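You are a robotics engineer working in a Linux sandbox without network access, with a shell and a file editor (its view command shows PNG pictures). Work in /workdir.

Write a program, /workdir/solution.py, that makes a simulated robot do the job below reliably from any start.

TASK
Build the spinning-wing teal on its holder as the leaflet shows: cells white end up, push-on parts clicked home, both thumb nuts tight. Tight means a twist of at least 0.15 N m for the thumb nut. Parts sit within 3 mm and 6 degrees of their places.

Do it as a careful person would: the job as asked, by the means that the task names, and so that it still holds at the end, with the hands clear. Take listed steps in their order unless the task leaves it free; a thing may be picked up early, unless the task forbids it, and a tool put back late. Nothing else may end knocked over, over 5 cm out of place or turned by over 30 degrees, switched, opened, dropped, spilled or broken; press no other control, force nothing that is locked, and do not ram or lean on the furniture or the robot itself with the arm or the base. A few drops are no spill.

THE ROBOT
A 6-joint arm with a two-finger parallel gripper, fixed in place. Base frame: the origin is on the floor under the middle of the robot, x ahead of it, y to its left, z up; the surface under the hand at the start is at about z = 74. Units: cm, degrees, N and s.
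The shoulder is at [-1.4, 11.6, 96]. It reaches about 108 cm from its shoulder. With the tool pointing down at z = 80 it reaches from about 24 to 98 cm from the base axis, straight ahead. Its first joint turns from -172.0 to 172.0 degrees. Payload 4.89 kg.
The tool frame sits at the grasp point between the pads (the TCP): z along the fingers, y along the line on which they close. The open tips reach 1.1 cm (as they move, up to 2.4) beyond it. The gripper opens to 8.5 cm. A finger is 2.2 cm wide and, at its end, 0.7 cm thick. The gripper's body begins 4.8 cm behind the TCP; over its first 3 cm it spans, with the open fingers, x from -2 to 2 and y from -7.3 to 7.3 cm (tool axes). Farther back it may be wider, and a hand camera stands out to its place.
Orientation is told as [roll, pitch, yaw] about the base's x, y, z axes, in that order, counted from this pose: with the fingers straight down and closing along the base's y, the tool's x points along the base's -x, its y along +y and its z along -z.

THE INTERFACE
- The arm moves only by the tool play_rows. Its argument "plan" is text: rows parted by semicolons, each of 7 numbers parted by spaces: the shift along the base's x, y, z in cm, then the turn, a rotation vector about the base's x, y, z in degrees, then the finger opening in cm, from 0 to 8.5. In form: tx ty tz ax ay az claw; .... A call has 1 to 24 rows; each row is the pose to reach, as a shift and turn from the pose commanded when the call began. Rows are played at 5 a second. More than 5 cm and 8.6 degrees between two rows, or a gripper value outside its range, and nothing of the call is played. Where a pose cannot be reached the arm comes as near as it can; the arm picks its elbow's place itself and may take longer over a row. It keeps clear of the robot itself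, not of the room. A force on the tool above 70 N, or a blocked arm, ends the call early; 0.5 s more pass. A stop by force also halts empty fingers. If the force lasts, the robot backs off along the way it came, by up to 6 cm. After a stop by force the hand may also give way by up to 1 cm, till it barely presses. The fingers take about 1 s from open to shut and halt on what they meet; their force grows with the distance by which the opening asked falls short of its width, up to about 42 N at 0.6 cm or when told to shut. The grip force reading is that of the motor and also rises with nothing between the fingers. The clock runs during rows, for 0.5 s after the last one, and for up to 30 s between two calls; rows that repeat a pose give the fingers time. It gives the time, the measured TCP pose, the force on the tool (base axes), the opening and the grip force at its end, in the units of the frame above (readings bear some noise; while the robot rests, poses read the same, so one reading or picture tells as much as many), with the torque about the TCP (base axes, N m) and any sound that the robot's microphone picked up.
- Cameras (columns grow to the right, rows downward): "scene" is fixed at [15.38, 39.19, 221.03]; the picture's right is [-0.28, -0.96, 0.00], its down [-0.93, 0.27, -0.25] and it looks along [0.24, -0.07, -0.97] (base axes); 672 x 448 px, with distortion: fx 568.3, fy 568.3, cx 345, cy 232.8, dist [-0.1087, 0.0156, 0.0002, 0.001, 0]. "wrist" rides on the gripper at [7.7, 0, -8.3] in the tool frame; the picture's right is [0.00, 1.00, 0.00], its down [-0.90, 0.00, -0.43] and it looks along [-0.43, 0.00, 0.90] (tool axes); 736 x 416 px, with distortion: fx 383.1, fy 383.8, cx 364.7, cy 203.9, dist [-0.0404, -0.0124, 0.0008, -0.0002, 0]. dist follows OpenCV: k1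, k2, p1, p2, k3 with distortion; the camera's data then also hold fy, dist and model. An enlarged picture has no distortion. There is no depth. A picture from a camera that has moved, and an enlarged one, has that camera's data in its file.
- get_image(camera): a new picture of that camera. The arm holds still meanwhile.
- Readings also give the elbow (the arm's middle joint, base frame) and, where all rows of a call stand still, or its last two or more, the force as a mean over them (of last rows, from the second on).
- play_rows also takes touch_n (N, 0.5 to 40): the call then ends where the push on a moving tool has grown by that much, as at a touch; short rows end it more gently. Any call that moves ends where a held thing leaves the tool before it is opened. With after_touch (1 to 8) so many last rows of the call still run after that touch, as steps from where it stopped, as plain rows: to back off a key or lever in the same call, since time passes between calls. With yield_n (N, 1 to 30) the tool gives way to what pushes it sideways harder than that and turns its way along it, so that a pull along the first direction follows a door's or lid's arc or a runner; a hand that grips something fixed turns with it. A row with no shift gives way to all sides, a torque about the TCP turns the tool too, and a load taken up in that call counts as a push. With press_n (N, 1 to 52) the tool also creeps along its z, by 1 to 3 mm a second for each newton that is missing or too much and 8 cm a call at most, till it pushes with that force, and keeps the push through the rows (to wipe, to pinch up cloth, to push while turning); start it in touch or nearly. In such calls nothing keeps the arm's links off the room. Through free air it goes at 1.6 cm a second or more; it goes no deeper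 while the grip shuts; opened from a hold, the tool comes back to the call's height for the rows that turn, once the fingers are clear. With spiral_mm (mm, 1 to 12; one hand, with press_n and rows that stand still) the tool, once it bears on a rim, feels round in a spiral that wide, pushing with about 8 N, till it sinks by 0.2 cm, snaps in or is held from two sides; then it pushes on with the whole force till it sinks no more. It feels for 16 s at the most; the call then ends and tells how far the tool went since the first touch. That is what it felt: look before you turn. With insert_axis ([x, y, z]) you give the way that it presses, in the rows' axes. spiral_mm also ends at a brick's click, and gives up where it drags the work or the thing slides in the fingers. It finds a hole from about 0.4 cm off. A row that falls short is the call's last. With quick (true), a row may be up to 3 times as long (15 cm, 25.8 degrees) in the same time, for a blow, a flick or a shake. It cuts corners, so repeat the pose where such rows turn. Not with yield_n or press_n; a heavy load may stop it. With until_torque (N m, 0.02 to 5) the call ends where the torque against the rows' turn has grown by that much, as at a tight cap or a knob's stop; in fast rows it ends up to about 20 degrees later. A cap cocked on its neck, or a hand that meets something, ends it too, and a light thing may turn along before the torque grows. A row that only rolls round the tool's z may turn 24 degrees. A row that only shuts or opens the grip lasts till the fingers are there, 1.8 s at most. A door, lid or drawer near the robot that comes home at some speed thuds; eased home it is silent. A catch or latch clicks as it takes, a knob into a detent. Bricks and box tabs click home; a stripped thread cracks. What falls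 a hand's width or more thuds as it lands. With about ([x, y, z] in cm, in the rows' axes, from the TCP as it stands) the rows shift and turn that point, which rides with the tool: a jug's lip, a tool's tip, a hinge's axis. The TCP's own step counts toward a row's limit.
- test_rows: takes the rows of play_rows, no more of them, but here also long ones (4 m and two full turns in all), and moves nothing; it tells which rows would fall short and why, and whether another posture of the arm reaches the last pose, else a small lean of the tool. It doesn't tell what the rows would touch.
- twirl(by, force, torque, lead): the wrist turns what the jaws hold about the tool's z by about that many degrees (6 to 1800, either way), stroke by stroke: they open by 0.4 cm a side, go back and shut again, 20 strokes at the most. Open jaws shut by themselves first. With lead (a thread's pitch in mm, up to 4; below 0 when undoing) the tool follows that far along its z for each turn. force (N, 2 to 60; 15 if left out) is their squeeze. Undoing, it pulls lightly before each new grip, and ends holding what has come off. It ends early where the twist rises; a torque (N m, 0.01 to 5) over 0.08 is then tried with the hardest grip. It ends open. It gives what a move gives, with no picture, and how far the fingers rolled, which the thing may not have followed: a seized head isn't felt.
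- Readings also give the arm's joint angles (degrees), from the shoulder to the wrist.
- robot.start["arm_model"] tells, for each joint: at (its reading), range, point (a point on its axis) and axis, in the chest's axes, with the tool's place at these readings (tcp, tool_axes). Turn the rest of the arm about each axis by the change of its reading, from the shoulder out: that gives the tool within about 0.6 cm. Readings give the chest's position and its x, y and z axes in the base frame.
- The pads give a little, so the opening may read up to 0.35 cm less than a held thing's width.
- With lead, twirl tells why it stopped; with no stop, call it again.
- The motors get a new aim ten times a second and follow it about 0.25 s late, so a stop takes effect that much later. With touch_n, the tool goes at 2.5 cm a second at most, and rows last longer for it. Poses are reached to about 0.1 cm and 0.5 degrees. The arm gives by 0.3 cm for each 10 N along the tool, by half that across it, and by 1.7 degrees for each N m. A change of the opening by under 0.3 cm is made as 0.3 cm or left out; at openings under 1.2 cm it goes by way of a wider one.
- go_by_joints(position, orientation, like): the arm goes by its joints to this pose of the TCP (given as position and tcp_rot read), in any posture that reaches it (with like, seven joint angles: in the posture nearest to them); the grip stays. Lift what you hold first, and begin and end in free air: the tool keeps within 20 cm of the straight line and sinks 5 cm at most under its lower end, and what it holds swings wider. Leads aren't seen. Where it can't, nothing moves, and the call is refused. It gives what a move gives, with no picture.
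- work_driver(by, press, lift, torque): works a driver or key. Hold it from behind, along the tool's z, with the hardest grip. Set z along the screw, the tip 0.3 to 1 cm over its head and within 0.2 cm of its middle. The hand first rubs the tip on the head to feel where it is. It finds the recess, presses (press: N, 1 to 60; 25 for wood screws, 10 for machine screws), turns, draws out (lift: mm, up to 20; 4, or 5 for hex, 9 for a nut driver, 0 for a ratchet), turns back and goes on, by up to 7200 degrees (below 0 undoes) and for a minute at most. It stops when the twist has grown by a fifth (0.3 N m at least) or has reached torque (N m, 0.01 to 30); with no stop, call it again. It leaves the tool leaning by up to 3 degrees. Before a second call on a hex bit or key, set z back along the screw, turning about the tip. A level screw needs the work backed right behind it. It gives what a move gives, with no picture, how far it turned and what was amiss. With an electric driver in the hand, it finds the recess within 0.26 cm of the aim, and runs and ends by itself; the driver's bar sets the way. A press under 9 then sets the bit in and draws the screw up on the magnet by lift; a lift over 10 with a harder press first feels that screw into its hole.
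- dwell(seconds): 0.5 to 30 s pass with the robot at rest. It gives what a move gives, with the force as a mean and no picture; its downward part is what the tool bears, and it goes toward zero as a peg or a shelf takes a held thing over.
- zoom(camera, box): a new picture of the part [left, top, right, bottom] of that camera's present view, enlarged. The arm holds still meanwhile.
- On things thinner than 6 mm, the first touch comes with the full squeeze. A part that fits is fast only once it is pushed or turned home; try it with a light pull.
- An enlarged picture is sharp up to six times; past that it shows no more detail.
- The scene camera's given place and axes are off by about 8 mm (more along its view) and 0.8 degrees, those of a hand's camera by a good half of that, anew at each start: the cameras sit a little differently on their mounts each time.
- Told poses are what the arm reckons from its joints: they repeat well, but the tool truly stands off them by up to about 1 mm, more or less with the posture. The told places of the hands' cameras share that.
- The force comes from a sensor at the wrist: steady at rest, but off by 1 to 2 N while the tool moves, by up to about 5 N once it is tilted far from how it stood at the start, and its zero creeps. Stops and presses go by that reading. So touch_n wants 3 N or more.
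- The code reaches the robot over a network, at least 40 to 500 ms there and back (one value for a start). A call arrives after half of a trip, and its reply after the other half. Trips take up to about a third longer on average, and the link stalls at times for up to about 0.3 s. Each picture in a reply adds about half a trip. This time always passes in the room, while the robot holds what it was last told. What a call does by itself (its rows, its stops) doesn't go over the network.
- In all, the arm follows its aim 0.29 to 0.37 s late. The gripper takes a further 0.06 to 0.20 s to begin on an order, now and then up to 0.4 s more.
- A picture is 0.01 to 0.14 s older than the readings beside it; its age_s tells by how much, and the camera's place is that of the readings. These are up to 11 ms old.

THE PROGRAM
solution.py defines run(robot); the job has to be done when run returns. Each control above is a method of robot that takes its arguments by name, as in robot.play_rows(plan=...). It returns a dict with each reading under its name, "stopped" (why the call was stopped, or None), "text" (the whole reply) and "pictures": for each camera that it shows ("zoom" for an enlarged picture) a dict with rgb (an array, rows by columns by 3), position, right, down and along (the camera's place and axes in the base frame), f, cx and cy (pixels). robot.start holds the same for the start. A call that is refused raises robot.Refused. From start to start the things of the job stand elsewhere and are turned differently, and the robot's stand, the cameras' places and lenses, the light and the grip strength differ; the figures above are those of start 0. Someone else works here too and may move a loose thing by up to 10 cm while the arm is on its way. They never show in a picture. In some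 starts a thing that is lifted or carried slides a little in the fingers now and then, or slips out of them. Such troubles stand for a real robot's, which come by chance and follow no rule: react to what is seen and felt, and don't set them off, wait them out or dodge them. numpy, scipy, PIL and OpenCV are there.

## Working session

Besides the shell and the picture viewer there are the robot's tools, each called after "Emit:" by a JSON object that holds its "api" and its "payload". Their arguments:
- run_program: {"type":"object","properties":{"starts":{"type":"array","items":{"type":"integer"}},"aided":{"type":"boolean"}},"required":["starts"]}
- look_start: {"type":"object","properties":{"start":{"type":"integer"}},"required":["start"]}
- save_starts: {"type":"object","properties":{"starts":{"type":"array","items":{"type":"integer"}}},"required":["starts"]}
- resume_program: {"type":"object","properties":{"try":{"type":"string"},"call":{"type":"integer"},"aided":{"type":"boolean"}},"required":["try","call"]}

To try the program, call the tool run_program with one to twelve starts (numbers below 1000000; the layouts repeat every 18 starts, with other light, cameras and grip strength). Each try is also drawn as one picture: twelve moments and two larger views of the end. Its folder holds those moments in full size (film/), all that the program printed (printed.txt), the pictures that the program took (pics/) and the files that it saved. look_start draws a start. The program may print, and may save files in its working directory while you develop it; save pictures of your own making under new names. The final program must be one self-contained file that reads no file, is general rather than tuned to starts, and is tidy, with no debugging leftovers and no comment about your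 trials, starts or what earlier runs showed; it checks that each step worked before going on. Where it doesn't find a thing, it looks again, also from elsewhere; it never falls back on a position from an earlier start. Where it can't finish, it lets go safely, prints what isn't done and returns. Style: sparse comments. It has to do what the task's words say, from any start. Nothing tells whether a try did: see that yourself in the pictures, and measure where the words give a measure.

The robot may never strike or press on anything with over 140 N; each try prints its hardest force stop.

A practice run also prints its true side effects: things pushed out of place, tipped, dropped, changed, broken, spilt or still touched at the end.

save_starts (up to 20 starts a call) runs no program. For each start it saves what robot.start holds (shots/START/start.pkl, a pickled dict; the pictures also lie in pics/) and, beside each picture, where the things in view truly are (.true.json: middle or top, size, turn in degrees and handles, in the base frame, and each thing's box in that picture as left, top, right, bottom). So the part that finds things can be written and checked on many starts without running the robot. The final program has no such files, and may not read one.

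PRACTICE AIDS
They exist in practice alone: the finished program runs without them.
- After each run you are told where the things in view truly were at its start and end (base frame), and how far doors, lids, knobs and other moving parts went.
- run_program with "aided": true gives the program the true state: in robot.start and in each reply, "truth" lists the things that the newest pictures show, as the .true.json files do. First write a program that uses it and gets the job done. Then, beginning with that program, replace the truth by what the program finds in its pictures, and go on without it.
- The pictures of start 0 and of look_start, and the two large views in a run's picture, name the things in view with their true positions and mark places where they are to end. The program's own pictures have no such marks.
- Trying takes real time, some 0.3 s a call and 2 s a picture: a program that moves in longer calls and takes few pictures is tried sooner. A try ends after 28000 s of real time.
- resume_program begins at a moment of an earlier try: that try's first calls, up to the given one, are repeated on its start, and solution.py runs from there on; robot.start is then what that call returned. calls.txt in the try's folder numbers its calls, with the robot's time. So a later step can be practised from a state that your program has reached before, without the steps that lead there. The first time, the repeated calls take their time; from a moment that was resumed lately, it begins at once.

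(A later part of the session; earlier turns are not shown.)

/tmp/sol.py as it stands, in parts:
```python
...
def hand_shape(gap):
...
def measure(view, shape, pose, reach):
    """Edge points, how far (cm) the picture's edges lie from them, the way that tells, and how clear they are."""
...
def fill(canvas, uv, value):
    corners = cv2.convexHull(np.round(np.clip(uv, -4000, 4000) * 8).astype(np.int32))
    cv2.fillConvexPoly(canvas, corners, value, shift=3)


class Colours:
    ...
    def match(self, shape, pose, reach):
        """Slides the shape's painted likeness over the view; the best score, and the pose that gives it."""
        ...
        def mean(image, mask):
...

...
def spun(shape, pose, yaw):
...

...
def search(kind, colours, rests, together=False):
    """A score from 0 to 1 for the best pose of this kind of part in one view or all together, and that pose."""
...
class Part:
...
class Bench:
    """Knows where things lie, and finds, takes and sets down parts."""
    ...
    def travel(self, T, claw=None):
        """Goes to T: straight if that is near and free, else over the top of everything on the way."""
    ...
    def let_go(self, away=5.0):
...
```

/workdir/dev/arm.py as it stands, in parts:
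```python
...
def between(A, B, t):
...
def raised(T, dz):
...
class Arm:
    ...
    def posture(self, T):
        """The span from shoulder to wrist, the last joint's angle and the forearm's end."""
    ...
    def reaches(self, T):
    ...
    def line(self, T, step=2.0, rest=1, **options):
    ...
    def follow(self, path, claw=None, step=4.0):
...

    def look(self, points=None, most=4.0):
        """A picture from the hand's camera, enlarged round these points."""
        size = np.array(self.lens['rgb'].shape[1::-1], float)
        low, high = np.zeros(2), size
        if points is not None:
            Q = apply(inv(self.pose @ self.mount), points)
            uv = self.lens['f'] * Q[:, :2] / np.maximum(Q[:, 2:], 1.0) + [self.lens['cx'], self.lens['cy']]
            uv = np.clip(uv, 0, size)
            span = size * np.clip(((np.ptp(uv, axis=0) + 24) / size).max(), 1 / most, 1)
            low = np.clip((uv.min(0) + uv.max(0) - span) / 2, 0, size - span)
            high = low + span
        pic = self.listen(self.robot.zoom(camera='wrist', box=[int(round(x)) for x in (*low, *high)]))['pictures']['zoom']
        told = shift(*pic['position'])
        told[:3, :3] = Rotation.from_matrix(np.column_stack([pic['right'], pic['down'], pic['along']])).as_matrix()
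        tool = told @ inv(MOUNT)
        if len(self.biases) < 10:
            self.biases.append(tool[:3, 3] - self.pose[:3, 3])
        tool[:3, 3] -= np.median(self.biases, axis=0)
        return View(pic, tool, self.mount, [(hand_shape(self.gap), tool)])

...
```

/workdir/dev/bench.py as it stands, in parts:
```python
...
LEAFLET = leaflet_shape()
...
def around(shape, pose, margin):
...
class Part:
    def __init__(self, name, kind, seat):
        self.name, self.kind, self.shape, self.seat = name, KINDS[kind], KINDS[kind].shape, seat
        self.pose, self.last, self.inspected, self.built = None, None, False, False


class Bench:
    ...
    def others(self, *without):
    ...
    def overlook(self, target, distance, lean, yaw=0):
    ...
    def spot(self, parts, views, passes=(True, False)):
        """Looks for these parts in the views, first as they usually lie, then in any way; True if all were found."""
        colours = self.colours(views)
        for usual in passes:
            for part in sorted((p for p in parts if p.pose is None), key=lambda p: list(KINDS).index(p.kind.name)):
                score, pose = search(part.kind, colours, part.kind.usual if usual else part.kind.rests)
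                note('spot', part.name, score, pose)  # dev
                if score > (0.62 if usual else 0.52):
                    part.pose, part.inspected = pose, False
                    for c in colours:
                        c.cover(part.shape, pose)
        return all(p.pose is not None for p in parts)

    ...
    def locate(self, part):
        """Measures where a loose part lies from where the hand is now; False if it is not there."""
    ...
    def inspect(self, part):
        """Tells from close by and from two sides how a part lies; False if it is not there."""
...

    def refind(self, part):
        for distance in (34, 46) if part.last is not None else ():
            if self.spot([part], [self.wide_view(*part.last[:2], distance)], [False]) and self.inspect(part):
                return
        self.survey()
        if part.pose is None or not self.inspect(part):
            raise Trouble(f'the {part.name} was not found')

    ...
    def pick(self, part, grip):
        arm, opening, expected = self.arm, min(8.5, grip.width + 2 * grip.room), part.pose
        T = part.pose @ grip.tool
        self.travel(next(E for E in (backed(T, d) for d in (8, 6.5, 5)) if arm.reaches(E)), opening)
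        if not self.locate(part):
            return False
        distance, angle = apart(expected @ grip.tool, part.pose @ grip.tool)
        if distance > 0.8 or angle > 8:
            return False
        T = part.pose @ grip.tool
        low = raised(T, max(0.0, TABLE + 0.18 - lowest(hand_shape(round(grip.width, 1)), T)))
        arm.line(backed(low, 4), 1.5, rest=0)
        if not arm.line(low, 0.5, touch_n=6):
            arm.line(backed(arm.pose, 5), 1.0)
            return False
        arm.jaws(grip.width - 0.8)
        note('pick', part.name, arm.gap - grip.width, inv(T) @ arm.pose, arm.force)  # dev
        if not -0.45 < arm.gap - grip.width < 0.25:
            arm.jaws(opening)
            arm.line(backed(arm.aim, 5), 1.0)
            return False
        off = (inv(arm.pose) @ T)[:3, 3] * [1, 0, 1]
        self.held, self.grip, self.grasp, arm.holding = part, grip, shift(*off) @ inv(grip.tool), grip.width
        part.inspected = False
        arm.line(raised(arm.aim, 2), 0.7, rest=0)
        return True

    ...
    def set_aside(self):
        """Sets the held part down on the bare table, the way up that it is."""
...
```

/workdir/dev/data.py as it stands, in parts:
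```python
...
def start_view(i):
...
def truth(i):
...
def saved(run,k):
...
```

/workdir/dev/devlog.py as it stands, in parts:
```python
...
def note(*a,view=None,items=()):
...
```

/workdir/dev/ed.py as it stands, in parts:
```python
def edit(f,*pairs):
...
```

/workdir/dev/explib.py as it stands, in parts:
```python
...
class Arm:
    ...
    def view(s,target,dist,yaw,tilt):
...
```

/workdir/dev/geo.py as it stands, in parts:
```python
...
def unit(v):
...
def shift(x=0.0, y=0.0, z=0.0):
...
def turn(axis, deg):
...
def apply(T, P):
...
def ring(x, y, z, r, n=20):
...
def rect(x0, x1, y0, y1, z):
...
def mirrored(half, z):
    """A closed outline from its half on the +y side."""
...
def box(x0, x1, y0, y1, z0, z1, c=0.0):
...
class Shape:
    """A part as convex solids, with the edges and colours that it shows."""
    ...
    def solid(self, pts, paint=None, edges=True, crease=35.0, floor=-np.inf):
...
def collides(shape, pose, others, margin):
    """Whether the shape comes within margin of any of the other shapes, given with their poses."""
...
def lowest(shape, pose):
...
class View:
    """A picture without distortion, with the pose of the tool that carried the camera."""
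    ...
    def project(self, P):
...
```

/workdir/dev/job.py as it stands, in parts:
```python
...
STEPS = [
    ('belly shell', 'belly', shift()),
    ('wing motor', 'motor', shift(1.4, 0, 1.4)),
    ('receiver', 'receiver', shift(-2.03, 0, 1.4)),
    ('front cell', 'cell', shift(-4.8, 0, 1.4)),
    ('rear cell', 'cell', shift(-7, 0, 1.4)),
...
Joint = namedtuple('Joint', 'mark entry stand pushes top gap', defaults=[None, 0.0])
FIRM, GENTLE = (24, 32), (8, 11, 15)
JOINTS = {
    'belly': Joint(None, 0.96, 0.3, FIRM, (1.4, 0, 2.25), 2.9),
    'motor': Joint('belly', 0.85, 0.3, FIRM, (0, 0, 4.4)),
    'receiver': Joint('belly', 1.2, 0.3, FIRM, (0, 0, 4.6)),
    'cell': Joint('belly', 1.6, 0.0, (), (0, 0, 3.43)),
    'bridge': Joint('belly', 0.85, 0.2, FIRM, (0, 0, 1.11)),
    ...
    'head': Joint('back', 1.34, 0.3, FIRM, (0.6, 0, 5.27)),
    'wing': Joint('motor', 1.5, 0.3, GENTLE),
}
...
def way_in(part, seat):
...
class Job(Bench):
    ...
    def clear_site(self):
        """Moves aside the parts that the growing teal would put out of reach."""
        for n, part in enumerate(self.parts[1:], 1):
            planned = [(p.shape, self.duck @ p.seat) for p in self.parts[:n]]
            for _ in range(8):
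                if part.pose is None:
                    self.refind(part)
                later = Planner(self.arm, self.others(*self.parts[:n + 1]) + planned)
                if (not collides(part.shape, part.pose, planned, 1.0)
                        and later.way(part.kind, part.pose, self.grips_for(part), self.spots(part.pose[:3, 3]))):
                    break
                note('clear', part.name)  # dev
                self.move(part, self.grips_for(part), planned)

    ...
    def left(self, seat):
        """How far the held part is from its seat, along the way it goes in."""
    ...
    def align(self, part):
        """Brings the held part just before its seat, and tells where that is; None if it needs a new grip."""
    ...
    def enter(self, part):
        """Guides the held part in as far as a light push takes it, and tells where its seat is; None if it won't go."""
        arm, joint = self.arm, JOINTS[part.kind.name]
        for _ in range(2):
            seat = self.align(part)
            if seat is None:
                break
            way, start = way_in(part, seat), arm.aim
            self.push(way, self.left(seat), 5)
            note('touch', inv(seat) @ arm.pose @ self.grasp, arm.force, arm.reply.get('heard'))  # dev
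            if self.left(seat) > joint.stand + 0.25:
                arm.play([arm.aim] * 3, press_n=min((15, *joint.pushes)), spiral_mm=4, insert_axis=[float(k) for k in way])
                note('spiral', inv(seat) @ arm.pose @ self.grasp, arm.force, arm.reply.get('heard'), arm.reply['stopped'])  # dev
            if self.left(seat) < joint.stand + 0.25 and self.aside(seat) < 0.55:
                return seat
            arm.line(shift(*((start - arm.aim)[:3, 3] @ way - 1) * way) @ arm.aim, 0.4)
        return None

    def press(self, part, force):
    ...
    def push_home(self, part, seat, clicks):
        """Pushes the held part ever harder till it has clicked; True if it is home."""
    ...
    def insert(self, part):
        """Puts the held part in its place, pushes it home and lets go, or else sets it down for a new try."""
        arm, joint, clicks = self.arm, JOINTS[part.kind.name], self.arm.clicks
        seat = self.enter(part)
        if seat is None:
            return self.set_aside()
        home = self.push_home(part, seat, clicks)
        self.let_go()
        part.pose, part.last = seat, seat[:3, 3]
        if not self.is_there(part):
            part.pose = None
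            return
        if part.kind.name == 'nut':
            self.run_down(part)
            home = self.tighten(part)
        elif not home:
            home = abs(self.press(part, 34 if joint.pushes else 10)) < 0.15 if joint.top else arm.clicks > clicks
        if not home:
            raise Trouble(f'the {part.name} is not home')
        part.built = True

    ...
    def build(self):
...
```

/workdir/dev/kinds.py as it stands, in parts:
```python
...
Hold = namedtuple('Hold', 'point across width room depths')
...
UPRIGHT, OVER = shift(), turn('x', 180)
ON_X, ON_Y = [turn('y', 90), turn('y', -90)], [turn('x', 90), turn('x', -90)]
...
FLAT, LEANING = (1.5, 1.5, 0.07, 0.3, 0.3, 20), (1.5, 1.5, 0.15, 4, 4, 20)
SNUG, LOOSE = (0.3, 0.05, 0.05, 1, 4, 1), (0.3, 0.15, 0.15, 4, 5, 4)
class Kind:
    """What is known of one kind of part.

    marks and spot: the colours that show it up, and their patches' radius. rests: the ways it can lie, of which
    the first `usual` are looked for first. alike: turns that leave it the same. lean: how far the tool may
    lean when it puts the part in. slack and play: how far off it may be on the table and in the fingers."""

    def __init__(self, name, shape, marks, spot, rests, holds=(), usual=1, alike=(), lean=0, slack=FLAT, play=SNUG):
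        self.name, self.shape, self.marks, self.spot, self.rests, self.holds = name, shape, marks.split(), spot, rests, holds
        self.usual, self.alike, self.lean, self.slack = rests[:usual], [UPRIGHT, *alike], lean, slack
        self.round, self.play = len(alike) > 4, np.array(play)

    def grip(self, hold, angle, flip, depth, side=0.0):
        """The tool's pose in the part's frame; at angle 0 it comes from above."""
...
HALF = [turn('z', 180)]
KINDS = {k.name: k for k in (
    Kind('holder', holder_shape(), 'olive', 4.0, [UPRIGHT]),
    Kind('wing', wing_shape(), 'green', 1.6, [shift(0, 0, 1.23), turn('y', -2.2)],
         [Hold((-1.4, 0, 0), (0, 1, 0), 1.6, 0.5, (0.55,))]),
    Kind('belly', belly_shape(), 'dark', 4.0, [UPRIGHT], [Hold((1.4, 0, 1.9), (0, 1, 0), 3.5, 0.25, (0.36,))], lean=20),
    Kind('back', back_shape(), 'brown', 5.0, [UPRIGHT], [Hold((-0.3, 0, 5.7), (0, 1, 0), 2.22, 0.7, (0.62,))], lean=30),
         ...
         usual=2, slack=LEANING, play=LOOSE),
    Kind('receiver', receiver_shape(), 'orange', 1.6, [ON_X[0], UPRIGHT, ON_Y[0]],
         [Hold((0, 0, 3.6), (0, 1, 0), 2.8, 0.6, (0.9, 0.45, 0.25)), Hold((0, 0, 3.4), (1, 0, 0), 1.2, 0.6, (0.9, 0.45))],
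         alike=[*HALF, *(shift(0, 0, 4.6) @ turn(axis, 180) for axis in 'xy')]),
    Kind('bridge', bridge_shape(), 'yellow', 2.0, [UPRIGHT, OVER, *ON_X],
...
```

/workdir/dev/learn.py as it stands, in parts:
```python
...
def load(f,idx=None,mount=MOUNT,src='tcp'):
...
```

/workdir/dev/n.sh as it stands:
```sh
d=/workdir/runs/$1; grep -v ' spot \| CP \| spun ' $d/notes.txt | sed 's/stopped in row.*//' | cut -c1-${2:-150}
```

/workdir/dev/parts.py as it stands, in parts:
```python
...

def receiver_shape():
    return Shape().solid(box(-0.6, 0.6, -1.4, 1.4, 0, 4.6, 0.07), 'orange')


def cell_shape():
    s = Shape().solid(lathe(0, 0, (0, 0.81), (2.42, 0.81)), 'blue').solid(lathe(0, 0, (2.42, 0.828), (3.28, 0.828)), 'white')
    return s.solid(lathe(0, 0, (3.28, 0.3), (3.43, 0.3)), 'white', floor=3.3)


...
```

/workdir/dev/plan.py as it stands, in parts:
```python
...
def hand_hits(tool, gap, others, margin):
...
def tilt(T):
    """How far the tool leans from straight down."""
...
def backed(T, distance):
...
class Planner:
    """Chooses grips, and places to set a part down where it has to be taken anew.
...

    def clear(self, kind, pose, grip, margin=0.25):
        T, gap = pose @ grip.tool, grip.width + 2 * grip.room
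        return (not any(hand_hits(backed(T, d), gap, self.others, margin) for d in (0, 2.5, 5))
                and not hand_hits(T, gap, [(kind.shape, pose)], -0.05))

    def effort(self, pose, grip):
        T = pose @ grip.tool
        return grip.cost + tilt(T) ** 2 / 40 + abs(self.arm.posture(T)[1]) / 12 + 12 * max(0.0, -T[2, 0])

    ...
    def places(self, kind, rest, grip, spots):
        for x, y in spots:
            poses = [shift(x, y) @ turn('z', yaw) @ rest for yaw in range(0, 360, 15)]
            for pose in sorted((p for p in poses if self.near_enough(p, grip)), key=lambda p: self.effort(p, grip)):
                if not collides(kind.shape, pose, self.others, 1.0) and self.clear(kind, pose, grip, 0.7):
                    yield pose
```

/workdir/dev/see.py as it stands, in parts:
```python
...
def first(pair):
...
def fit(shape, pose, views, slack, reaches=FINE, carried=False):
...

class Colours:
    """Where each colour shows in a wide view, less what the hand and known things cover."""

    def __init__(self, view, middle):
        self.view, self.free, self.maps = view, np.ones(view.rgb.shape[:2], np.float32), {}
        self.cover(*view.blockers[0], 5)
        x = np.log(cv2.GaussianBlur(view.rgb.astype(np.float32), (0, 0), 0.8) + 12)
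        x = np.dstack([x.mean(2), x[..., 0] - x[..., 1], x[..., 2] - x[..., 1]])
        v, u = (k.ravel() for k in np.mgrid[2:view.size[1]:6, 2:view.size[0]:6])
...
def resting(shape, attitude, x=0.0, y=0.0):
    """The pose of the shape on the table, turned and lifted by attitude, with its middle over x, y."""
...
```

View /workdir/pics/m.png

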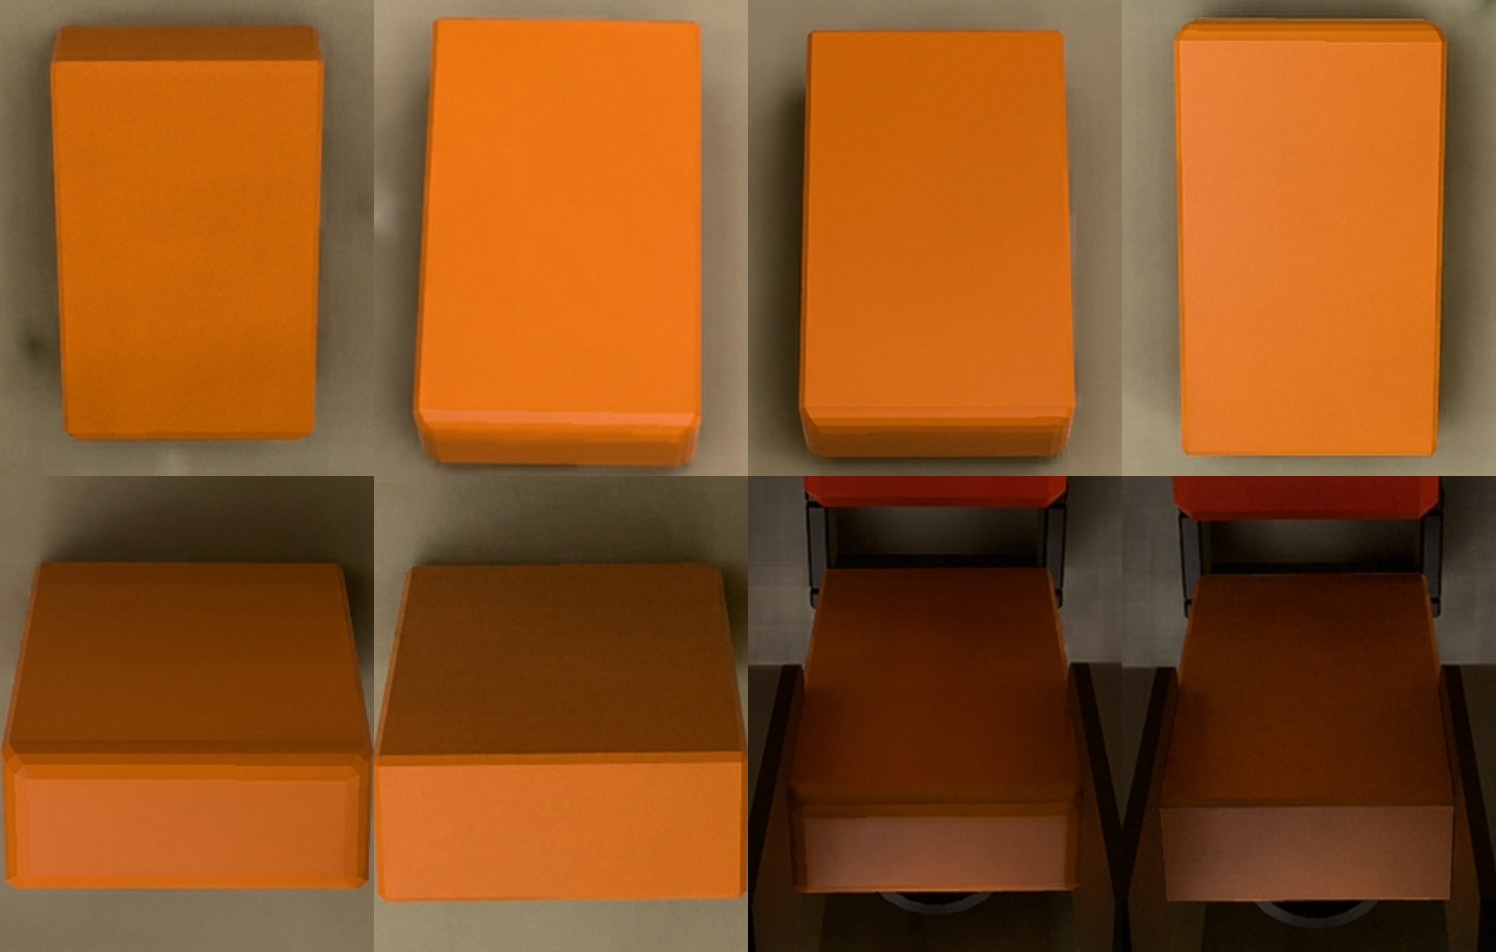

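```bash
cd /workdir; cat > /tmp/r2.py <<'E'
import sys; sys.path.insert(0,'/workdir/dev')
from data import *; from kinds import *; import re
FLIP=shift(0,0,4.6)@turn('y',180)
def rec(p):
    a,b,c,h,e,L=(p[k] for k in 'abcheL')
    sec=lambda a,b,z: mirrored([(a,b-e),(a-e,b),(e-a,b),(-a,b-e)],z)
    return Shape().solid(np.vstack([sec(a-c,b-c,0),sec(a,b,h),sec(a,b,L-e),rect(e-a,a-e,e-b,b-e,L)]),'orange',crease=p['cr'])
V=[]
for run,bad in (('028_start1',0),('028_start2',1),('028_start3',1),('028_start4',0)):
    for l in open(f'/workdir/runs/{run}/notes.txt'):
        m=re.search('(locate|held|inspect|placed) receiver',l)
        if m:
            k=int(l.split('#')[1]); v,it=saved(run,k); v.blockers=[b for b in v.blockers if b[0] is not KINDS['receiver'].shape]
            V.append([run[-1],k,m.group(1),v,it[0][1]@(FLIP if bad else np.eye(4))])
p=dict(a=.6,b=1.4,c=.11,h=.22,e=.045,L=4.6,cr=20)
def score(p,refit=False):
    H=rec(p); tot=0
    for g in V:
        if refit: g[4]=fit(H,g[4],[g[3]],(0.2,0.2,0.06,1,1,2),FINE[1:])[0]
        W,d,way,w,clear,width=measure(g[3],H,g[4],0.06); tot+=(w*clear*np.exp(-(d/0.025)**2)).sum()/(w.sum()+3)
    return tot/len(V)
if __name__=='__main__':
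  for st in (0.03,0.015,0.01):
    best=score(p,True)
    for k in 'abcheL':
        for sg in (1,-1):
            while True:
                q=dict(p); q[k]+=sg*st
                if q['e']<0.02: break
                s=score(q)
                if s>best+1e-3: best,p=s,q
                else: break
    print(round(best,3),{k:round(v,3) for k,v in p.items()})
  H=rec(p)
  def sil(v,T):
    m=np.zeros(v.rgb.shape[:2],np.uint8); fill(m,v.project(apply(T,H.vertices)),1); return m>0
  for s,k,what,v,T in V:
    (A,a),(B,b)=[fit(H,E,[v],(0.2,0.2,0.06,1,1,2),FINE[1:]) for E in (T,T@FLIP)]
    x=np.log(v.rgb.astype(np.float32)+12); o=np.clip((x[...,0]-x[...,2]-0.55)/0.6,0,1); out=[]
    for E in (A,B@FLIP):
        m1,m2=sil(v,E),sil(v,E@FLIP); out.append(o[m1&~m2].mean()-o[m2&~m1].mean())
    print(s,k,what[:4],'%.2f %.2f'%(a,a-b),np.round(out,2),'up' if abs(T[2,2])>.9 else '',end=' | ')
E
python3 /tmp/r2.py 2>&1 | grep -v Warn
```

```text
0.635 {'a': 0.6, 'b': 1.4, 'c': 0.11, 'h': 0.22, 'e': 0.045, 'L': 4.6, 'cr': 20}
0.643 {'a': 0.6, 'b': 1.4, 'c': 0.11, 'h': 0.22, 'e': 0.045, 'L': 4.6, 'cr': 20}
0.651 {'a': 0.6, 'b': 1.4, 'c': 0.11, 'h': 0.22, 'e': 0.055, 'L': 4.6, 'cr': 20}
1 8 loca 0.57 -0.02 [ 0.37 -0.18]  | 1 9 held 0.78 0.22 [ 0.71 -0.43]  | 1 10 insp 0.63 -0.11 [0.29 0.21]  | 1 11 insp 0.67 -0.11 [0.21 0.13]  | 1 12 loca 0.61 0.08 [-0.06 -0.7 ]  | 1 13 held 0.64 0.01 [0.33 0.3 ] up | 1 14 insp 0.87 0.13 [-0.01 -0.9 ] up | 1 15 insp 0.80 0.12 [ 0.04 -0.7 ] up | 1 16 loca 0.88 0.15 [ 0.36 -0.89] up | 1 17 held 0.82 0.22 [ 0.61 -0.17] up | 1 19 plac 0.91 0.18 [-0.08 -0.75] up | 2 8 loca 0.74 0.11 [ 0.54 -0.3 ]  | 2 9 held 0.65 0.02 [ 0.04 -0.1 ] up | 2 10 insp 0.76 0.02 [0.95 0.22] up | 2 11 insp 0.71 0.10 [ 0.78 -0.18] up | 2 12 loca 0.80 0.08 [ 0.92 -0.02] up | 2 13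 held 0.60 -0.04 [ 0.24 -0.54] up | 2 15 plac 0.88 0.01 [0.59 0.14] up | 3 12 loca 0.70 0.16 [ 0.2  -0.31]  | 3 13 held 0.86 0.19 [-0.15 -0.31] up | 3 14 insp 0.74 -0.02 [0.9  0.07] up | 3 15 insp 0.69 0.05 [0.89 0.16] up | 3 16 loca 0.80 -0.01 [ 0.74 -0.16] up | 3 17 held 0.63 -0.00 [ 0.32 -0.56] up | 3 19 plac 0.93 0.09 [0.73 0.15] up | 4 12 loca 0.86 0.11 [0.6 0.3]  | 4 13 held 0.50 0.04 [0.72 0.08]  | 4 14 insp 0.65 -0.11 [0.22 0.18]  | 4 15 insp 0.60 -0.21 [-0.12 -0.21]  | 4 16 loca 0.80 0.09 [0.56 0.42]  | 4 17 held 0.69 0.11 [ 0.33 -0.12] up | 4 18 insp 0.82 0.07 [-0.08 -0.88] up | 4 19 insp 0.81 0.16 [ 0.29 -0.23] up | 4 20 loca 0.95 0.17 [-0.03 -0.88] up | 4 21 held 0.80 0.24 [ 0.42 -0.2 ] up | 4 23 plac 0.91 0.19 [-0.12 -0.75] up | 
```

```bash
cd /workdir; cat > /tmp/r3.py <<'E'
from r2 import *
p.update(e=0.05)
def likeness(shape,pose,other,view):
    U=ring(0,0,0,1,120)[:,:2]
    A,B=(view.project(apply(T,shape.vertices)) for T in (pose,other))
    near=np.zeros(view.rgb.shape[:2],np.uint8); fill(near,A,1)
    warm=view.tone[...,0]/view.tone[...,2]
    k=np.ones((15,15),np.uint8); inner,outer=cv2.erode(near,k)>0,cv2.dilate(near,k)>0
    level=(np.percentile(warm[inner],PC)+np.median(warm[outer&(near==0)]))/2
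    P=np.argwhere((warm>level)&outer)[:,::-1]
    h,a,b=((Q@U.T).max(0) for Q in (P,A,B))
    c=(A[(A@U.T).argmax(0)]+B[(B@U.T).argmax(0)])/2-A.mean(0)
    J=np.column_stack([(a-b)/2,np.ones(len(U)),U,U*c[:,:1],U*c[:,1:]])
    x=np.linalg.lstsq(J,h-(a+b)/2,rcond=None)[0]
    return x[0],np.std(J@x-h+(a+b)/2)
for PC in (10,50):
  H=rec(p); print()
  for s,k,what,v,T in V:
    if what in('held','placed'): continue
    A=fit(H,T,[v],(0.2,0.2,0.06,1,1,2),FINE[1:])[0]; B=fit(H,T@FLIP,[v],(0.2,0.2,0.06,1,1,2),FINE[1:])[0]
    print(s,k,what[:3],'up' if abs(T[2,2])>.9 else '','%.2f(%.1f)'%likeness(H,A,A@FLIP,v),'%.2f'%likeness(H,B,B@FLIP,v)[0],end=' | ')
E
cd /tmp; python3 r3.py
```

```text
1 8 loc  0.22(0.2) -0.14 | 1 10 ins  -1.76(0.9) 1.85 | 1 11 ins  -1.60(1.0) 1.58 | 1 12 loc  0.23(0.3) -0.27 | 1 14 ins up -0.17(1.1) 0.42 | 1 15 ins up 3.85(1.3) -3.77 | 1 16 loc up -56.42(0.8) 47.12 | 2 8 loc  0.99(0.4) -1.00 | 2 10 ins up -11.26(0.9) 11.25 | 2 11 ins up -3.42(1.1) 3.61 | 2 12 loc up -43.39(0.8) 40.39 | 3 12 loc  1.06(0.5) -1.00 | 3 14 ins up -6.61(1.0) 7.61 | 3 15 ins up -6.08(0.9) 5.75 | 3 16 loc up 48.66(1.1) -57.83 | 4 12 loc  0.59(0.5) -0.58 | 4 14 ins  -1.99(0.9) 2.01 | 4 15 ins  3.08(2.2) -1.56 | 4 16 loc  0.62(0.4) -0.60 | 4 18 ins up -4.93(1.1) 3.55 | 4 19 ins up 21.88(3.6) -21.13 | 4 20 loc up 53.68(0.5) -57.02 | 
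1 8 loc  0.09(0.3) -0.01 | 1 10 ins  -1.68(0.9) 1.74 | 1 11 ins  -1.39(1.0) 1.39 | 1 12 loc  -0.05(0.3) 0.00 | 1 14 ins up 32.53(4.4) -1.11 | 1 15 ins up 3.27(1.5) -3.10 | 1 16 loc up -19.73(0.9) 19.48 | 2 8 loc  1.14(0.4) -1.15 | 2 10 ins up -4.09(0.5) 4.30 | 2 11 ins up -0.80(0.4) 0.99 | 2 12 loc up -33.99(0.4) 33.74 | 3 12 loc  1.24(0.5) -1.18 | 3 14 ins up -1.23(0.5) 1.69 | 3 15 ins up -5.40(0.8) 5.32 | 3 16 loc up 7.09(0.4) -4.57 | 4 12 loc  0.59(0.4) -0.59 | 4 14 ins  -1.79(0.9) 1.81 | 4 15 ins  -11.52(7.2) 11.52 | 4 16 loc  1.13(0.5) -1.11 | 4 18 ins up -2.36(1.2) 1.94 | 4 19 ins up 22.66(3.9) -21.84 | 4 20 loc up 57.82(0.6) -57.16 | 
```

```bash
cd /workdir; python3 - <<'E'
import sys; sys.path.insert(0,'dev')
from ed import *
between('parts.py','def receiver_shape','def cell_shape','''def receiver_shape():
    foot = mirrored([(0.49, 1.24), (0.44, 1.29), (-0.44, 1.29), (-0.49, 1.24)], 0)
    return Shape().solid(np.vstack([foot, box(-0.6, 0.6, -1.4, 1.4, 0.17, 4.6, 0.05)[:16], rect(-0.55, 0.55, -1.35, 1.35, 4.6)]),
                         'orange')


''')
edit('kinds.py',"[ON_X[0], UPRIGHT, ON_Y[0]],\n         [Hold((0, 0, 3.6)","[ON_X[0], UPRIGHT, ON_Y[0], OVER],\n         [Hold((0, 0, 3.6)",
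"alike=[*HALF, *(shift(0, 0, 4.6) @ turn(axis, 180) for axis in 'xy')]),","alike=HALF, twin=shift(0, 0, 4.6) @ turn('x', 180)),",
"Hold((0, 0, 3.4), (1, 0, 0), 1.2, 0.6, (0.9, 0.45))],","Hold((0, 0, 3.4), (1, 0, 0), 1.2, 0.6, (0.9, 0.45)),\n          Hold((0, 0, 1.0), (0, 1, 0), 2.8, 0.6, (0.9, 0.45, 0.25))],",
'''the first `usual` are looked for first. alike: turns that leave it the same. lean: how far the tool may
    lean when it puts the part in. slack and play: how far off it may be on the table and in the fingers."""''',
'''the first `usual` are looked for first. alike: turns that leave it the same. twin: a turn that only a close
    look tells. lean: how far the tool may lean when it puts the part in. slack and play: how far off it may be
    on the table and in the fingers."""''',
"usual=1, alike=(), lean=0, slack=FLAT, play=SNUG):","usual=1, alike=(), twin=None, lean=0, slack=FLAT,\n                 play=SNUG):",
"self.round, self.play = len(alike) > 4, np.array(play)","self.round, self.twin, self.play = len(alike) > 4, twin, np.array(play)")
edit('see.py','class Colours:','''def likelier(shape, pose, other, view):
    """Near 1 if the corners of an orange part's outline are cut as at pose, and near -1 if as at the other pose."""
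    ways = ring(0, 0, 0, 1, 120)[:, :2]
    A, B = (view.project(apply(T, shape.vertices)) for T in (pose, other))
    mask, rim = np.zeros(view.rgb.shape[:2], np.uint8), np.ones((15, 15), np.uint8)
    fill(mask, A, 1)
    warm, inner, outer = view.tone[..., 0] / view.tone[..., 2], cv2.erode(mask, rim) > 0, cv2.dilate(mask, rim) > 0
    if not inner.any():
        return 0.0
    level = (np.percentile(warm[inner], 10) + np.median(warm[outer & (mask == 0)])) / 2
    seen, a, b = ((P @ ways.T).max(0, initial=-1e4) for P in (np.argwhere(outer & (warm > level))[:, ::-1], A, B))
    corner = A[(A @ ways.T).argmax(0)] - A.mean(0)
    terms = np.column_stack([(a - b) / 2, np.ones(len(a)), ways, ways * corner[:, :1], ways * corner[:, 1:]])
    return np.linalg.lstsq(terms, seen - (a + b) / 2, rcond=None)[0][0]


class Colours:''')
between('plan.py','    def clear(','    def effort','''    def way_out(self, kind, pose, grip, most=9.0):
        """The shift along the table that the held part needs before it can be lifted, or None if there is none."""
        T = pose @ grip.tool
        for d in np.arange(0, most * (tilt(T) > 15) + 1, 1.5):
            out = shift(*-d * unit(T[:2, 2]))
            free = [not (collides(kind.shape, raised(out @ pose, h), self.others, 0.25)
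                         or hand_hits(raised(out @ T, h), grip.width, self.others, 0.2)) for h in (0.4, 2, 4, 6.5, 9)]
            if all(free[1:]):
                return out
            if not free[0] or not self.arm.reaches(out @ T):
                return None
        return None

    def clear(self, kind, pose, grip, margin=0.25, most=9.0):
        T, gap = pose @ grip.tool, grip.width + 2 * grip.room
        path = [backed(T, d) for d in (0, 2.5, 5)] + [raised(backed(T, 7), h) for h in (0, 4, 8) if tilt(T) > 5]
        return (not any(hand_hits(E, gap, self.others, margin) for E in path)
                and not hand_hits(T, gap, [(kind.shape, pose)], -0.05) and self.way_out(kind, pose, grip, most) is not None)

''')
edit('plan.py',"self.clear(kind, pose, grip, 0.7):\n                    yield","self.clear(kind, pose, grip, 0.7, 0):\n                    yield")
edit('arm.py',"def look(self, points=None, most=4.0):","def look(self, points=None, most=4.0):")
edit('bench.py',"self.pose, self.last, self.inspected, self.built = None, None, False, False","self.pose, self.last, self.inspected, self.sorted, self.built, self.tries = None, None, False, False, False, 0",
"part.pose, part.inspected = pose, False","part.pose, part.inspected, part.sorted = pose, False, False",
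"    def refind(self","""    def tell_ends(self, part):
        \"\"\"Looks straight down on a lying part to tell its tapered foot from its top.\"\"\"
        shape, twin = part.shape, part.kind.twin
        self.overlook(apply(part.pose, shape.middle), 18, 0)
        if self.locate(part):
            view = self.arm.look(around(shape, part.pose, 0.3), 6.0)
            pose = fit(shape, part.pose, [view], FLAT)[0]
            note('ends', likelier(shape, pose, pose @ twin, view), pose, view=view, items=[])  # dev
            part.pose, part.sorted = pose if likelier(shape, pose, pose @ twin, view) > 0 else pose @ twin, True

    def refind(self""",
"""            self.refind(part)
        part.last = apply(part.pose, part.shape.middle)
""","""            self.refind(part)
        part.last = apply(part.pose, part.shape.middle)
        if part.kind.twin is not None and not part.sorted and abs(part.pose[2, 2]) < 0.5:
            self.tell_ends(part)
            return False
""",
"""        arm.line(raised(arm.aim, 2), 0.7, rest=0)
        return True""","""        out = Planner(arm, self.others()).way_out(part.kind, part.pose, grip)
        if out is not None and out[:3, 3].any():
            arm.follow([arm.aim, raised(arm.aim, 0.4), raised(out @ arm.aim, 0.4)], step=0.7)
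        arm.line(raised(arm.aim, 2), 0.7, rest=0)
        return True""",
"""        self.inspect(part)
""","""        if self.inspect(part) and part.kind.twin is not None and part.pose[:3, 2] @ pose[:3, 2] < -0.7:
            part.pose = part.pose @ part.kind.twin
""")
edit('job.py',"'wing': Joint('motor', 1.5, 0.3, GENTLE)","'wing': Joint('motor', 1.5, 0.85, GENTLE)",
"FIRM, GENTLE = (24, 32), (8, 11, 15)","FIRM, GENTLE = (24, 32), (6, 9, 12, 16)",
"""                if (not collides(part.shape, part.pose, planned, 1.0)
                        and later""","""                if (not any(collides(part.shape, raised(part.pose, h), planned, 1.0) for h in (0, 2, 4, 6, 8))
                        and later""",
"""            arm.line(shift(*((start - arm.aim)[:3, 3] @ way - 1) * way) @ arm.aim, 0.4)
        return None
""","""            self.pull_out(seat)
        return None

    def pull_out(self, seat):
        clear = JOINTS[self.held.kind.name].entry + 1.5 - self.left(seat)
        self.arm.line(shift(*-clear * way_in(self.held, seat)) @ self.arm.pose, 0.3)
""",
"way, start = way_in(part, seat), arm.aim","way = way_in(part, seat)",
"""        home = self.push_home(part, seat, clicks)
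""","""        home, part.tries = self.push_home(part, seat, clicks), part.tries + 1
        if not home and part.tries < 4 and (joint.top is None or part.kind.twin is not None and self.left(seat) < 0.2):
            self.pull_out(seat)
            if joint.top is None:
                return self.insert(part)
            self.grasp = self.grasp @ part.kind.twin
            return self.set_aside()
""")
E
cat > dev/t3.py <<'E'
from data import *
from job import *
import time
class R: pass
def world(i):
    out=[]
    for t in truth(i):
        n=t['name'].split(); name='motor' if 'motor' in n else next((k for k in KINDS if k in n),None)
        if name is None: continue
        k=KINDS[name]; yaw=t['yaw']; rest=k.rests[0]
        if name=='wing': yaw+=90
        if name=='receiver': yaw+=180
        out.append((k,resting(k.shape,turn('z',yaw)@rest,*t['centre'][:2])))
    return out
if __name__=='__main__':
    for i in map(int,sys.argv[1:]): print(i,len(world(i)),[(t['name'],t['centre']) for t in truth(i) if 'hold' in t['name'] or 'leaf' in t['name']])
E
cd dev; python3 t3.py 0 1 2 3 4 5 6 7 8 9 10 11 12 13 14 15 16 17; sh n.sh 028_start1 130 | sed -n '/placed back/,/placed rear/p' | cut -c1-120 | head -40; grep spun ../runs/028_start1/notes.txt | tr '\n' ' '
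```

```text
0 13 []
1 13 []
2 13 []
3 13 []
4 13 [('leaflet', [92.5, 10.7, 87.3])]
5 13 []
6 13 []
7 13 [('leaflet', [96.1, 21.6, 87.3])]
8 13 [('leaflet', [82.5, 20.6, 87.3])]
9 13 [('leaflet', [91.6, 22.8, 87.3])]
10 13 []
11 13 []
12 13 []
13 13 [('leaflet', [74.6, 2.2, 87.3])]
14 13 []
15 13 []
16 13 []
17 13 []
207 placed back shell 0.80 <-0.05 0.00 -0.02|-0.1 0.0 0.0> #46
209 locate front thumb nut 0.86 <-0.03 -0.06 -0.01|-0.0 -0.0 -0.0> #47
212 pick front thumb nut -0.02 <-0.03 -0.01 0.03|0.0 0.1 0.1> [0.80 0.20 0.50]
215 held front thumb nut 0.89 <-0.01 0.00 0.02|-0.2 -0.3 0.0> free 0.89 <-0.02 0.00 0.04|-0.4 -0.5 0.1> #48
215 mark 0.62 <0.02 0.03 -0.00|-0.0 0.0 0.0> #49
217 touch <-0.02 -0.02 0.55|0.2 0.1 0.1> [-0.10 0.90 2.40] None
220 placed front thumb nut 0.94 <-0.02 -0.00 -0.05|-0.1 0.0 -0.1> #50
290 tight 0.30 <0.51 -0.18 2.90|-0.0 -0.0 -19.4> 0.22 None None
294 tight 0.29 <0.45 0.15 2.85|-0.0 0.1 16.6> -0.21 None 
298 locate rear thumb nut 0.91 <-0.09 0.01 -0.01|-0.0 -0.0 -0.0> #51
301 pick rear thumb nut 0.02 <-0.02 -0.03 -0.02|0.0 0.2 0.2> [0.90 0.50 3.30]
304 held rear thumb nut 0.93 <-0.01 0.00 0.04|-0.1 -0.1 -0.0> free 0.93 <-0.04 0.00 0.08|-0.0 -0.4 -0.2> #52
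304 mark 0.66 <0.02 -0.04 -0.00|-0.0 -0.0 0.0> #53
306 touch <-0.03 0.04 0.57|0.1 -0.2 -0.1> [0.10 -0.60 1.10] None
309 placed rear thumb nut 0.90 <-0.04 0.01 0.02|-0.1 -0.1 -0.1> #54
228 spun 0.56 0.95 235 spun 0.51 0.87 242 spun 0.41 0.80 249 spun 0.32 0.66 256 spun 0.23 0.58 263 spun 0.13 0.45 270 spun 0.04 0.47 277 spun -0.03 0.56 284 spun -0.03 0.54 316 spun 0.61 0.97 323 spun 0.52 0.89 330 spun 0.42 0.80 337 spun 0.37 0.68 344 spun 0.25 0.58 351 spun 0.19 0.57 358 spun 0.09 0.42 365 spun 0.01 0.50 372 spun -0.00 0.58 
```

```bash
cd /workdir/dev; cat > /tmp/hp.py <<'E'
import sys; sys.path.insert(0,'/workdir/dev')
from data import *; from kinds import *
out={}
for i in range(18):
    s=pickle.load(open(f'/workdir/shots/{i}/start.pkl','rb')); p=s['pictures']['scene']
    K=np.array([[p['f'],0,p['cx']],[0,p.get('fy',p['f']),p['cy']],[0,0,1]]); K2=K.copy(); K2[1,1]=p['f']
    rgb=cv2.undistort(p['rgb'],K,np.array(p['dist']),None,K2)
    C=shift(*p['position']); C[:3,:3]=Rotation.from_matrix(np.column_stack([p['right'],p['down'],p['along']])).as_matrix()
    v=View(dict(rgb=rgb,f=p['f'],cx=p['cx'],cy=p['cy']),C,np.eye(4),[(hand_shape(8.5),shift(0,0,-500))])
    best=[]
    for w in (v,start_view(i)):
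        c=Colours(w,(60,20)); G=[(x,y) for x in (46.8,51.8,56.8,61.8,66.8,71.8) for y in range(-1,45,5)]
        best.append(max((c.match(KINDS['holder'].shape,shift(x,y,74)@turn('z',180),2.0)[0],x,y) for x,y in G))
    out[i]=max(best)[1:]; print(i,np.round(best,2).tolist(),end='; ')
print(out)
E
python3 /tmp/hp.py
```

```text
0 [[0.73, 61.8, 19.0], [0.16, 61.8, 19.0]]; 1 [[0.83, 66.8, 24.0], [0.81, 66.8, 24.0]]; 2 [[0.8, 61.8, 29.0], [0.0, 71.8, 44.0]]; 3 [[0.75, 66.8, 29.0], [0.84, 66.8, 29.0]]; 4 [[0.78, 61.8, 19.0], [0.92, 61.8, 19.0]]; 5 [[0.26, 56.8, 14.0], [0.81, 56.8, 19.0]]; 6 [[0.8, 66.8, 9.0], [0.83, 66.8, 9.0]]; 7 [[0.72, 66.8, 14.0], [0.88, 66.8, 14.0]]; 8 [[0.75, 51.8, 19.0], [0.45, 56.8, 19.0]]; 9 [[0.67, 61.8, 19.0], [0.87, 61.8, 19.0]]; 10 [[0.8, 56.8, 14.0], [0.79, 56.8, 14.0]]; 11 [[0.76, 66.8, 24.0], [0.14, 66.8, 29.0]]; 12 [[0.73, 56.8, 14.0], [0.21, 56.8, 14.0]]; 13 [[0.67, 51.8, 9.0], [0.81, 51.8, 9.0]]; 14 [[0.77, 61.8, 24.0], [0.12, 51.8, 39.0]]; 15 [[0.75, 51.8, 14.0], [0.55, 51.8, 14.0]]; 16 [[0.78, 56.8, 19.0], [0.14, 51.8, 39.0]]; 17 [[0.8, 61.8, 24.0], [0.14, 71.8, 29.0]]; {0: (61.8, 19), 1: (66.8, 24), 2: (61.8, 29), 3: (66.8, 29), 4: (61.8, 19), 5: (56.8, 19), 6: (66.8, 9), 7: (66.8, 14), 8: (51.8, 19), 9: (61.8, 19), 10: (56.8, 14), 11: (66.8, 24), 12: (56.8, 14), 13: (51.8, 9), 14: (61.8, 24), 15: (51.8, 14), 16: (56.8, 19), 17: (61.8, 24)}
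```

```bash
cd /workdir/dev; cat > mock.py <<'E'
"""offline run of the planning with true poses: python3 mock.py [-r SEED] layouts"""
from t3 import *
import job, bench, devlog
HOLD={0:(61.8,19),1:(66.8,24),2:(61.8,29),3:(66.8,29),4:(61.8,19),5:(56.8,19),6:(66.8,9),7:(66.8,14),8:(51.8,19),9:(61.8,19),10:(56.8,14),11:(66.8,24),12:(56.8,14),13:(51.8,9),14:(61.8,24),15:(51.8,14),16:(56.8,19),17:(61.8,24)}
job.note=bench.note=lambda *a,**k:None
class MArm(Arm):
    def play(s,poses,claws=None,**o):
        j=s.job; s.rows+=len(poses)
        for T,c in zip(poses,claws or [s.claw]*len(poses)):
            s.claw=c; s.gap=j.grip.width if j.held else max(c,j.want) ; s.aim=T.copy(); s.pose=T.copy()
            sp,roll,_=s.posture(T)
            if sp>s.stretch-0.3 or abs(roll)>174: j.say('REACH')
            if not j.contact:
                for p in [*j.parts,j.holder]:
                    if p.pose is None or p is j.held or p is j.target: continue
                    if hand_hits(T,s.gap,[(p.shape,p.pose)],0.02) and lowest(BODY,T)>TABLE+.6: j.say('HAND~'+p.name)
                    if j.held and collides(j.held.shape,T@j.grasp,[(p.shape,p.pose)],0.02): j.say(j.held.name+'~'+p.name)
                if hand_hits(T,s.gap,[(LEAFLET,j.leaflet)],0.3): j.say('HAND~leaflet/table')
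                if j.held and collides(j.held.shape,T@j.grasp,[(LEAFLET,j.leaflet)],0.3): j.say(j.held.name+'~leaflet')
        return True
class M(Job):
    def __init__(s,i,rng=None):
        r=R(); r.Refused=KeyError; r.start=pickle.load(open(f'/workdir/shots/{i}/start.pkl','rb'))
        Bench.__init__(s,MArm(r),[Part(*t) for t in STEPS]); s.arm.job=s; s.arm.rows=0; s.duck=None; s.log=[]; s.contact=False; s.target=None; s.want=0; s.i=i; s.rng=rng
    def say(s,t):
        if not s.log or s.log[-1]!=t: s.log.append(t)
    def survey(s):
        W=world(s.i); x,y=HOLD[s.i]; s.holder.pose=shift(x,y,74)@turn('z',180)
        L=[t for t in truth(s.i) if t['name']=='leaflet']
        s.leaflet=shift(L[0]['centre'][0]-9.65,L[0]['centre'][1],74) if L else shift(x+21,y,74)
        if s.rng: W=[W[k] for k in s.rng.permutation(len(W))]
        for p in s.parts: k=next(n for n,w in enumerate(W) if w[0] is p.kind); p.pose=W.pop(k)[1]
        s.rack=np.mean([apply(p.pose,p.shape.middle) for p in s.parts[-2:]],0)
        if s.rng:
            for p in s.parts[:-2]:
                for _ in range(20):
                    d=s.rng.uniform(-7,7,2); T=spun(p.shape,shift(*d)@p.pose,s.rng.uniform(-180,180) if p.shape.radius<8 else 0); c=apply(T,p.shape.middle)
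                    if c[0]>40 and np.hypot(c[0]-6,c[1])<103 and abs(c[:2]-s.rack[:2]).max()>13 and not collides(p.shape,T,s.others(p),2.0): p.pose=T; break
        g=np.stack(np.meshgrid(np.arange(42,76,2.0),np.arange(-20,62,2.0)),-1).reshape(-1,2)
        P=np.vstack([apply(T,sh.skin)[:,:2] for sh,T in s.others()])
        s.bare=g[(np.linalg.norm(g[:,None]-P,axis=2).min(1)>5)&(abs(g-s.rack[:2]).max(1)>16)]
    def look(s,*a): return None
    def locate(s,p): return True
    def tell_ends(s,p): p.sorted=True
    def inspect(s,p):
        c=apply(p.pose,p.shape.middle)
        for yaw in (0,80*np.sign(c[1]-s.holder.pose[1,3])): s.overlook(c,18+1.5*p.shape.radius,28,yaw)
        return True
    def see_held(s,v): return True
    def seat_of(s,p,v): return s.duck@p.seat
    def pick(s,p,g):
        s.target,s.want=p,g.width; r=Job.pick(s,p,g); s.target,s.want=None,0
        s.say(p.kind.name[:4]+('%d'%tilt(s.arm.aim) if tilt(s.arm.aim)>1 else '')); return r
    def put_down(s,pose):
        p=s.held; s.travel(raised(pose,2.0)@inv(s.grasp)); s.arm.line(pose@inv(s.grasp)); s.say('>%d@%d,%d'%(tilt(s.arm.aim),*pose[:2,3])); s.target=p; s.let_go(); s.target=None; s.inspect(p)
    def insert(s,p):
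        seat=s.align(p); s.contact=True; s.arm.line(seat@inv(s.grasp)); s.let_go(); s.contact=False; p.built=True; s.arm.clicks=9
if __name__=='__main__':
    a=sys.argv[1:]; seed=None
    if a[0]=='-r': seed=int(a[1]); a=a[2:]
    for i in map(int,a):
        t=time.time(); j=M(i,None if seed is None else np.random.default_rng(seed*100+i))
        try: j.build()
        except Trouble as e: j.say('TROUBLE '+str(e))
        print(i,'%ds'%(time.time()-t),j.arm.rows,' '.join(j.log).replace(' >','>'),flush=True)
E
export OMP_NUM_THREADS=1; (python3 mock.py 0 1 2 3 4 5 6 7 8 > /tmp/m1.txt 2>&1 & python3 mock.py 9 10 11 12 13 14 15 16 17 > /tmp/m2.txt 2>&1; wait); cat /tmp/m1.txt /tmp/m2.txt
```

```text
0 8s 1813 moto>0@65,10 moto>0@65,10 moto>0@65,10 moto>0@65,10 moto>0@65,10 moto>0@65,10 moto>0@65,10 moto>0@65,10 cell>0@42,22 bell moto rece36>53@69,2 rece cell brid tail back nut head44>45@57,2 head wing
1 12s 2112 tail>0@56,36 tail>0@56,36 tail>0@56,36 tail>0@56,36 tail>0@56,36 tail>0@56,36 tail>0@56,36 tail>0@56,36 bell moto rece>0@71,13 rece36>53@70,11 rece cell cell26>26@44,48 cell brid tail back nut head45>45@67,5 head36>54@70,5 head wing
2 11s 2313 moto>0@65,19 moto>0@65,19 moto>0@65,19 moto>0@65,19 moto>0@65,19 moto>0@65,19 moto>0@65,19 moto>0@65,19 bell moto rece36>53@66,12 rece cell cell8>8@42,50 cell brid tail back nut8>8@42,50 nut nut17>17@42,50 nut head8>8@55,11 head44>45@59,15 head wing
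3 6s 881 cell>0@48,26 tail>0@64,13 HAND~leaflet/table head44>45@69,12 bell moto rece>0@47,14 rece44>45@50,14 rece cell brid TROUBLE there is no way to take the tail
4 7s 1476 moto>0@47,4 cell>0@42,24 bell moto rece8>8@64,11 rece35>53@66,10 rece cell brid tail back nut head44>45@68,1 head wing
5 10s 1414 bell moto rece44>45@46,10 rece cell brid tail>0@60,2 tail back nut nut8>8@44,48 nut head>0@60,1 head35>54@64,0 head wing
6 8s 2101 moto>0@60,1 moto>0@59,0 moto>0@59,0 moto>0@59,0 moto>0@59,0 moto>0@59,0 moto>0@59,0 moto>0@59,0 cell>0@48,6 tail>0@47,0 head>0@72,-3 bell moto rece44>45@45,-8 rece cell brid tail back nut head44>45@71,-4 head wing
7 4s 1310 tail>0@56,-3 bell moto rece>0@48,8 rece44>45@46,10 rece cell brid tail back nut head44>45@53,-4 head wing
8 4s 1309 tail>0@63,4 bell moto4 rece>0@67,30 rece36>53@65,30 rece cell brid tail back nut head44>45@59,-4 head wing
9 7s 1425 rece36>53@64,10 bell moto rece cell brid tail>0@40,-16 tail back nut nut8>8@42,50 nut head36>54@68,1 head wing
10 8s 2087 moto>0@48,4 moto>0@48,4 moto>0@48,4 moto>0@48,4 moto>0@48,4 moto>0@48,4 moto>0@48,4 moto>0@48,4 cell>0@68,6 head44>45@69,0 bell moto rece>0@33,23 rece44>45@44,22 rece cell brid tail back nut head wing
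11 7s 1438 moto>0@48,22 bell moto rece27>27@48,9 rece36>53@46,10 rece cell brid9>8@42,50 brid tail back nut head44>45@76,0 head wing
12 1s 0 TROUBLE there is no way to take the wing motor
13 7s 1320 head36>54@53,49 bell4 moto rece44>45@48,0 rece cell brid tail>0@58,-9 tail back nut head wing
14 5s 1283 bell moto rece44>45@59,10 rece cell brid tail back nut8>8@48,44 nut head44>45@66,5 head wing
15 14s 1366 rece>0@52,24 bell moto rece44>45@54,26 rece cell brid tail back nut head>0@64,25 head36>54@63,26 head wing
16 8s 1403 tail>0@69,5 bell moto rece>0@64,0 rece36>53@66,0 rece cell brid tail back nut head53>36@69,6 head wing
17 5s 1313 bell moto rece44>45@60,10 rece cell brid tail back nut nut8>8@48,44 nut head44>45@70,11 head wing
```

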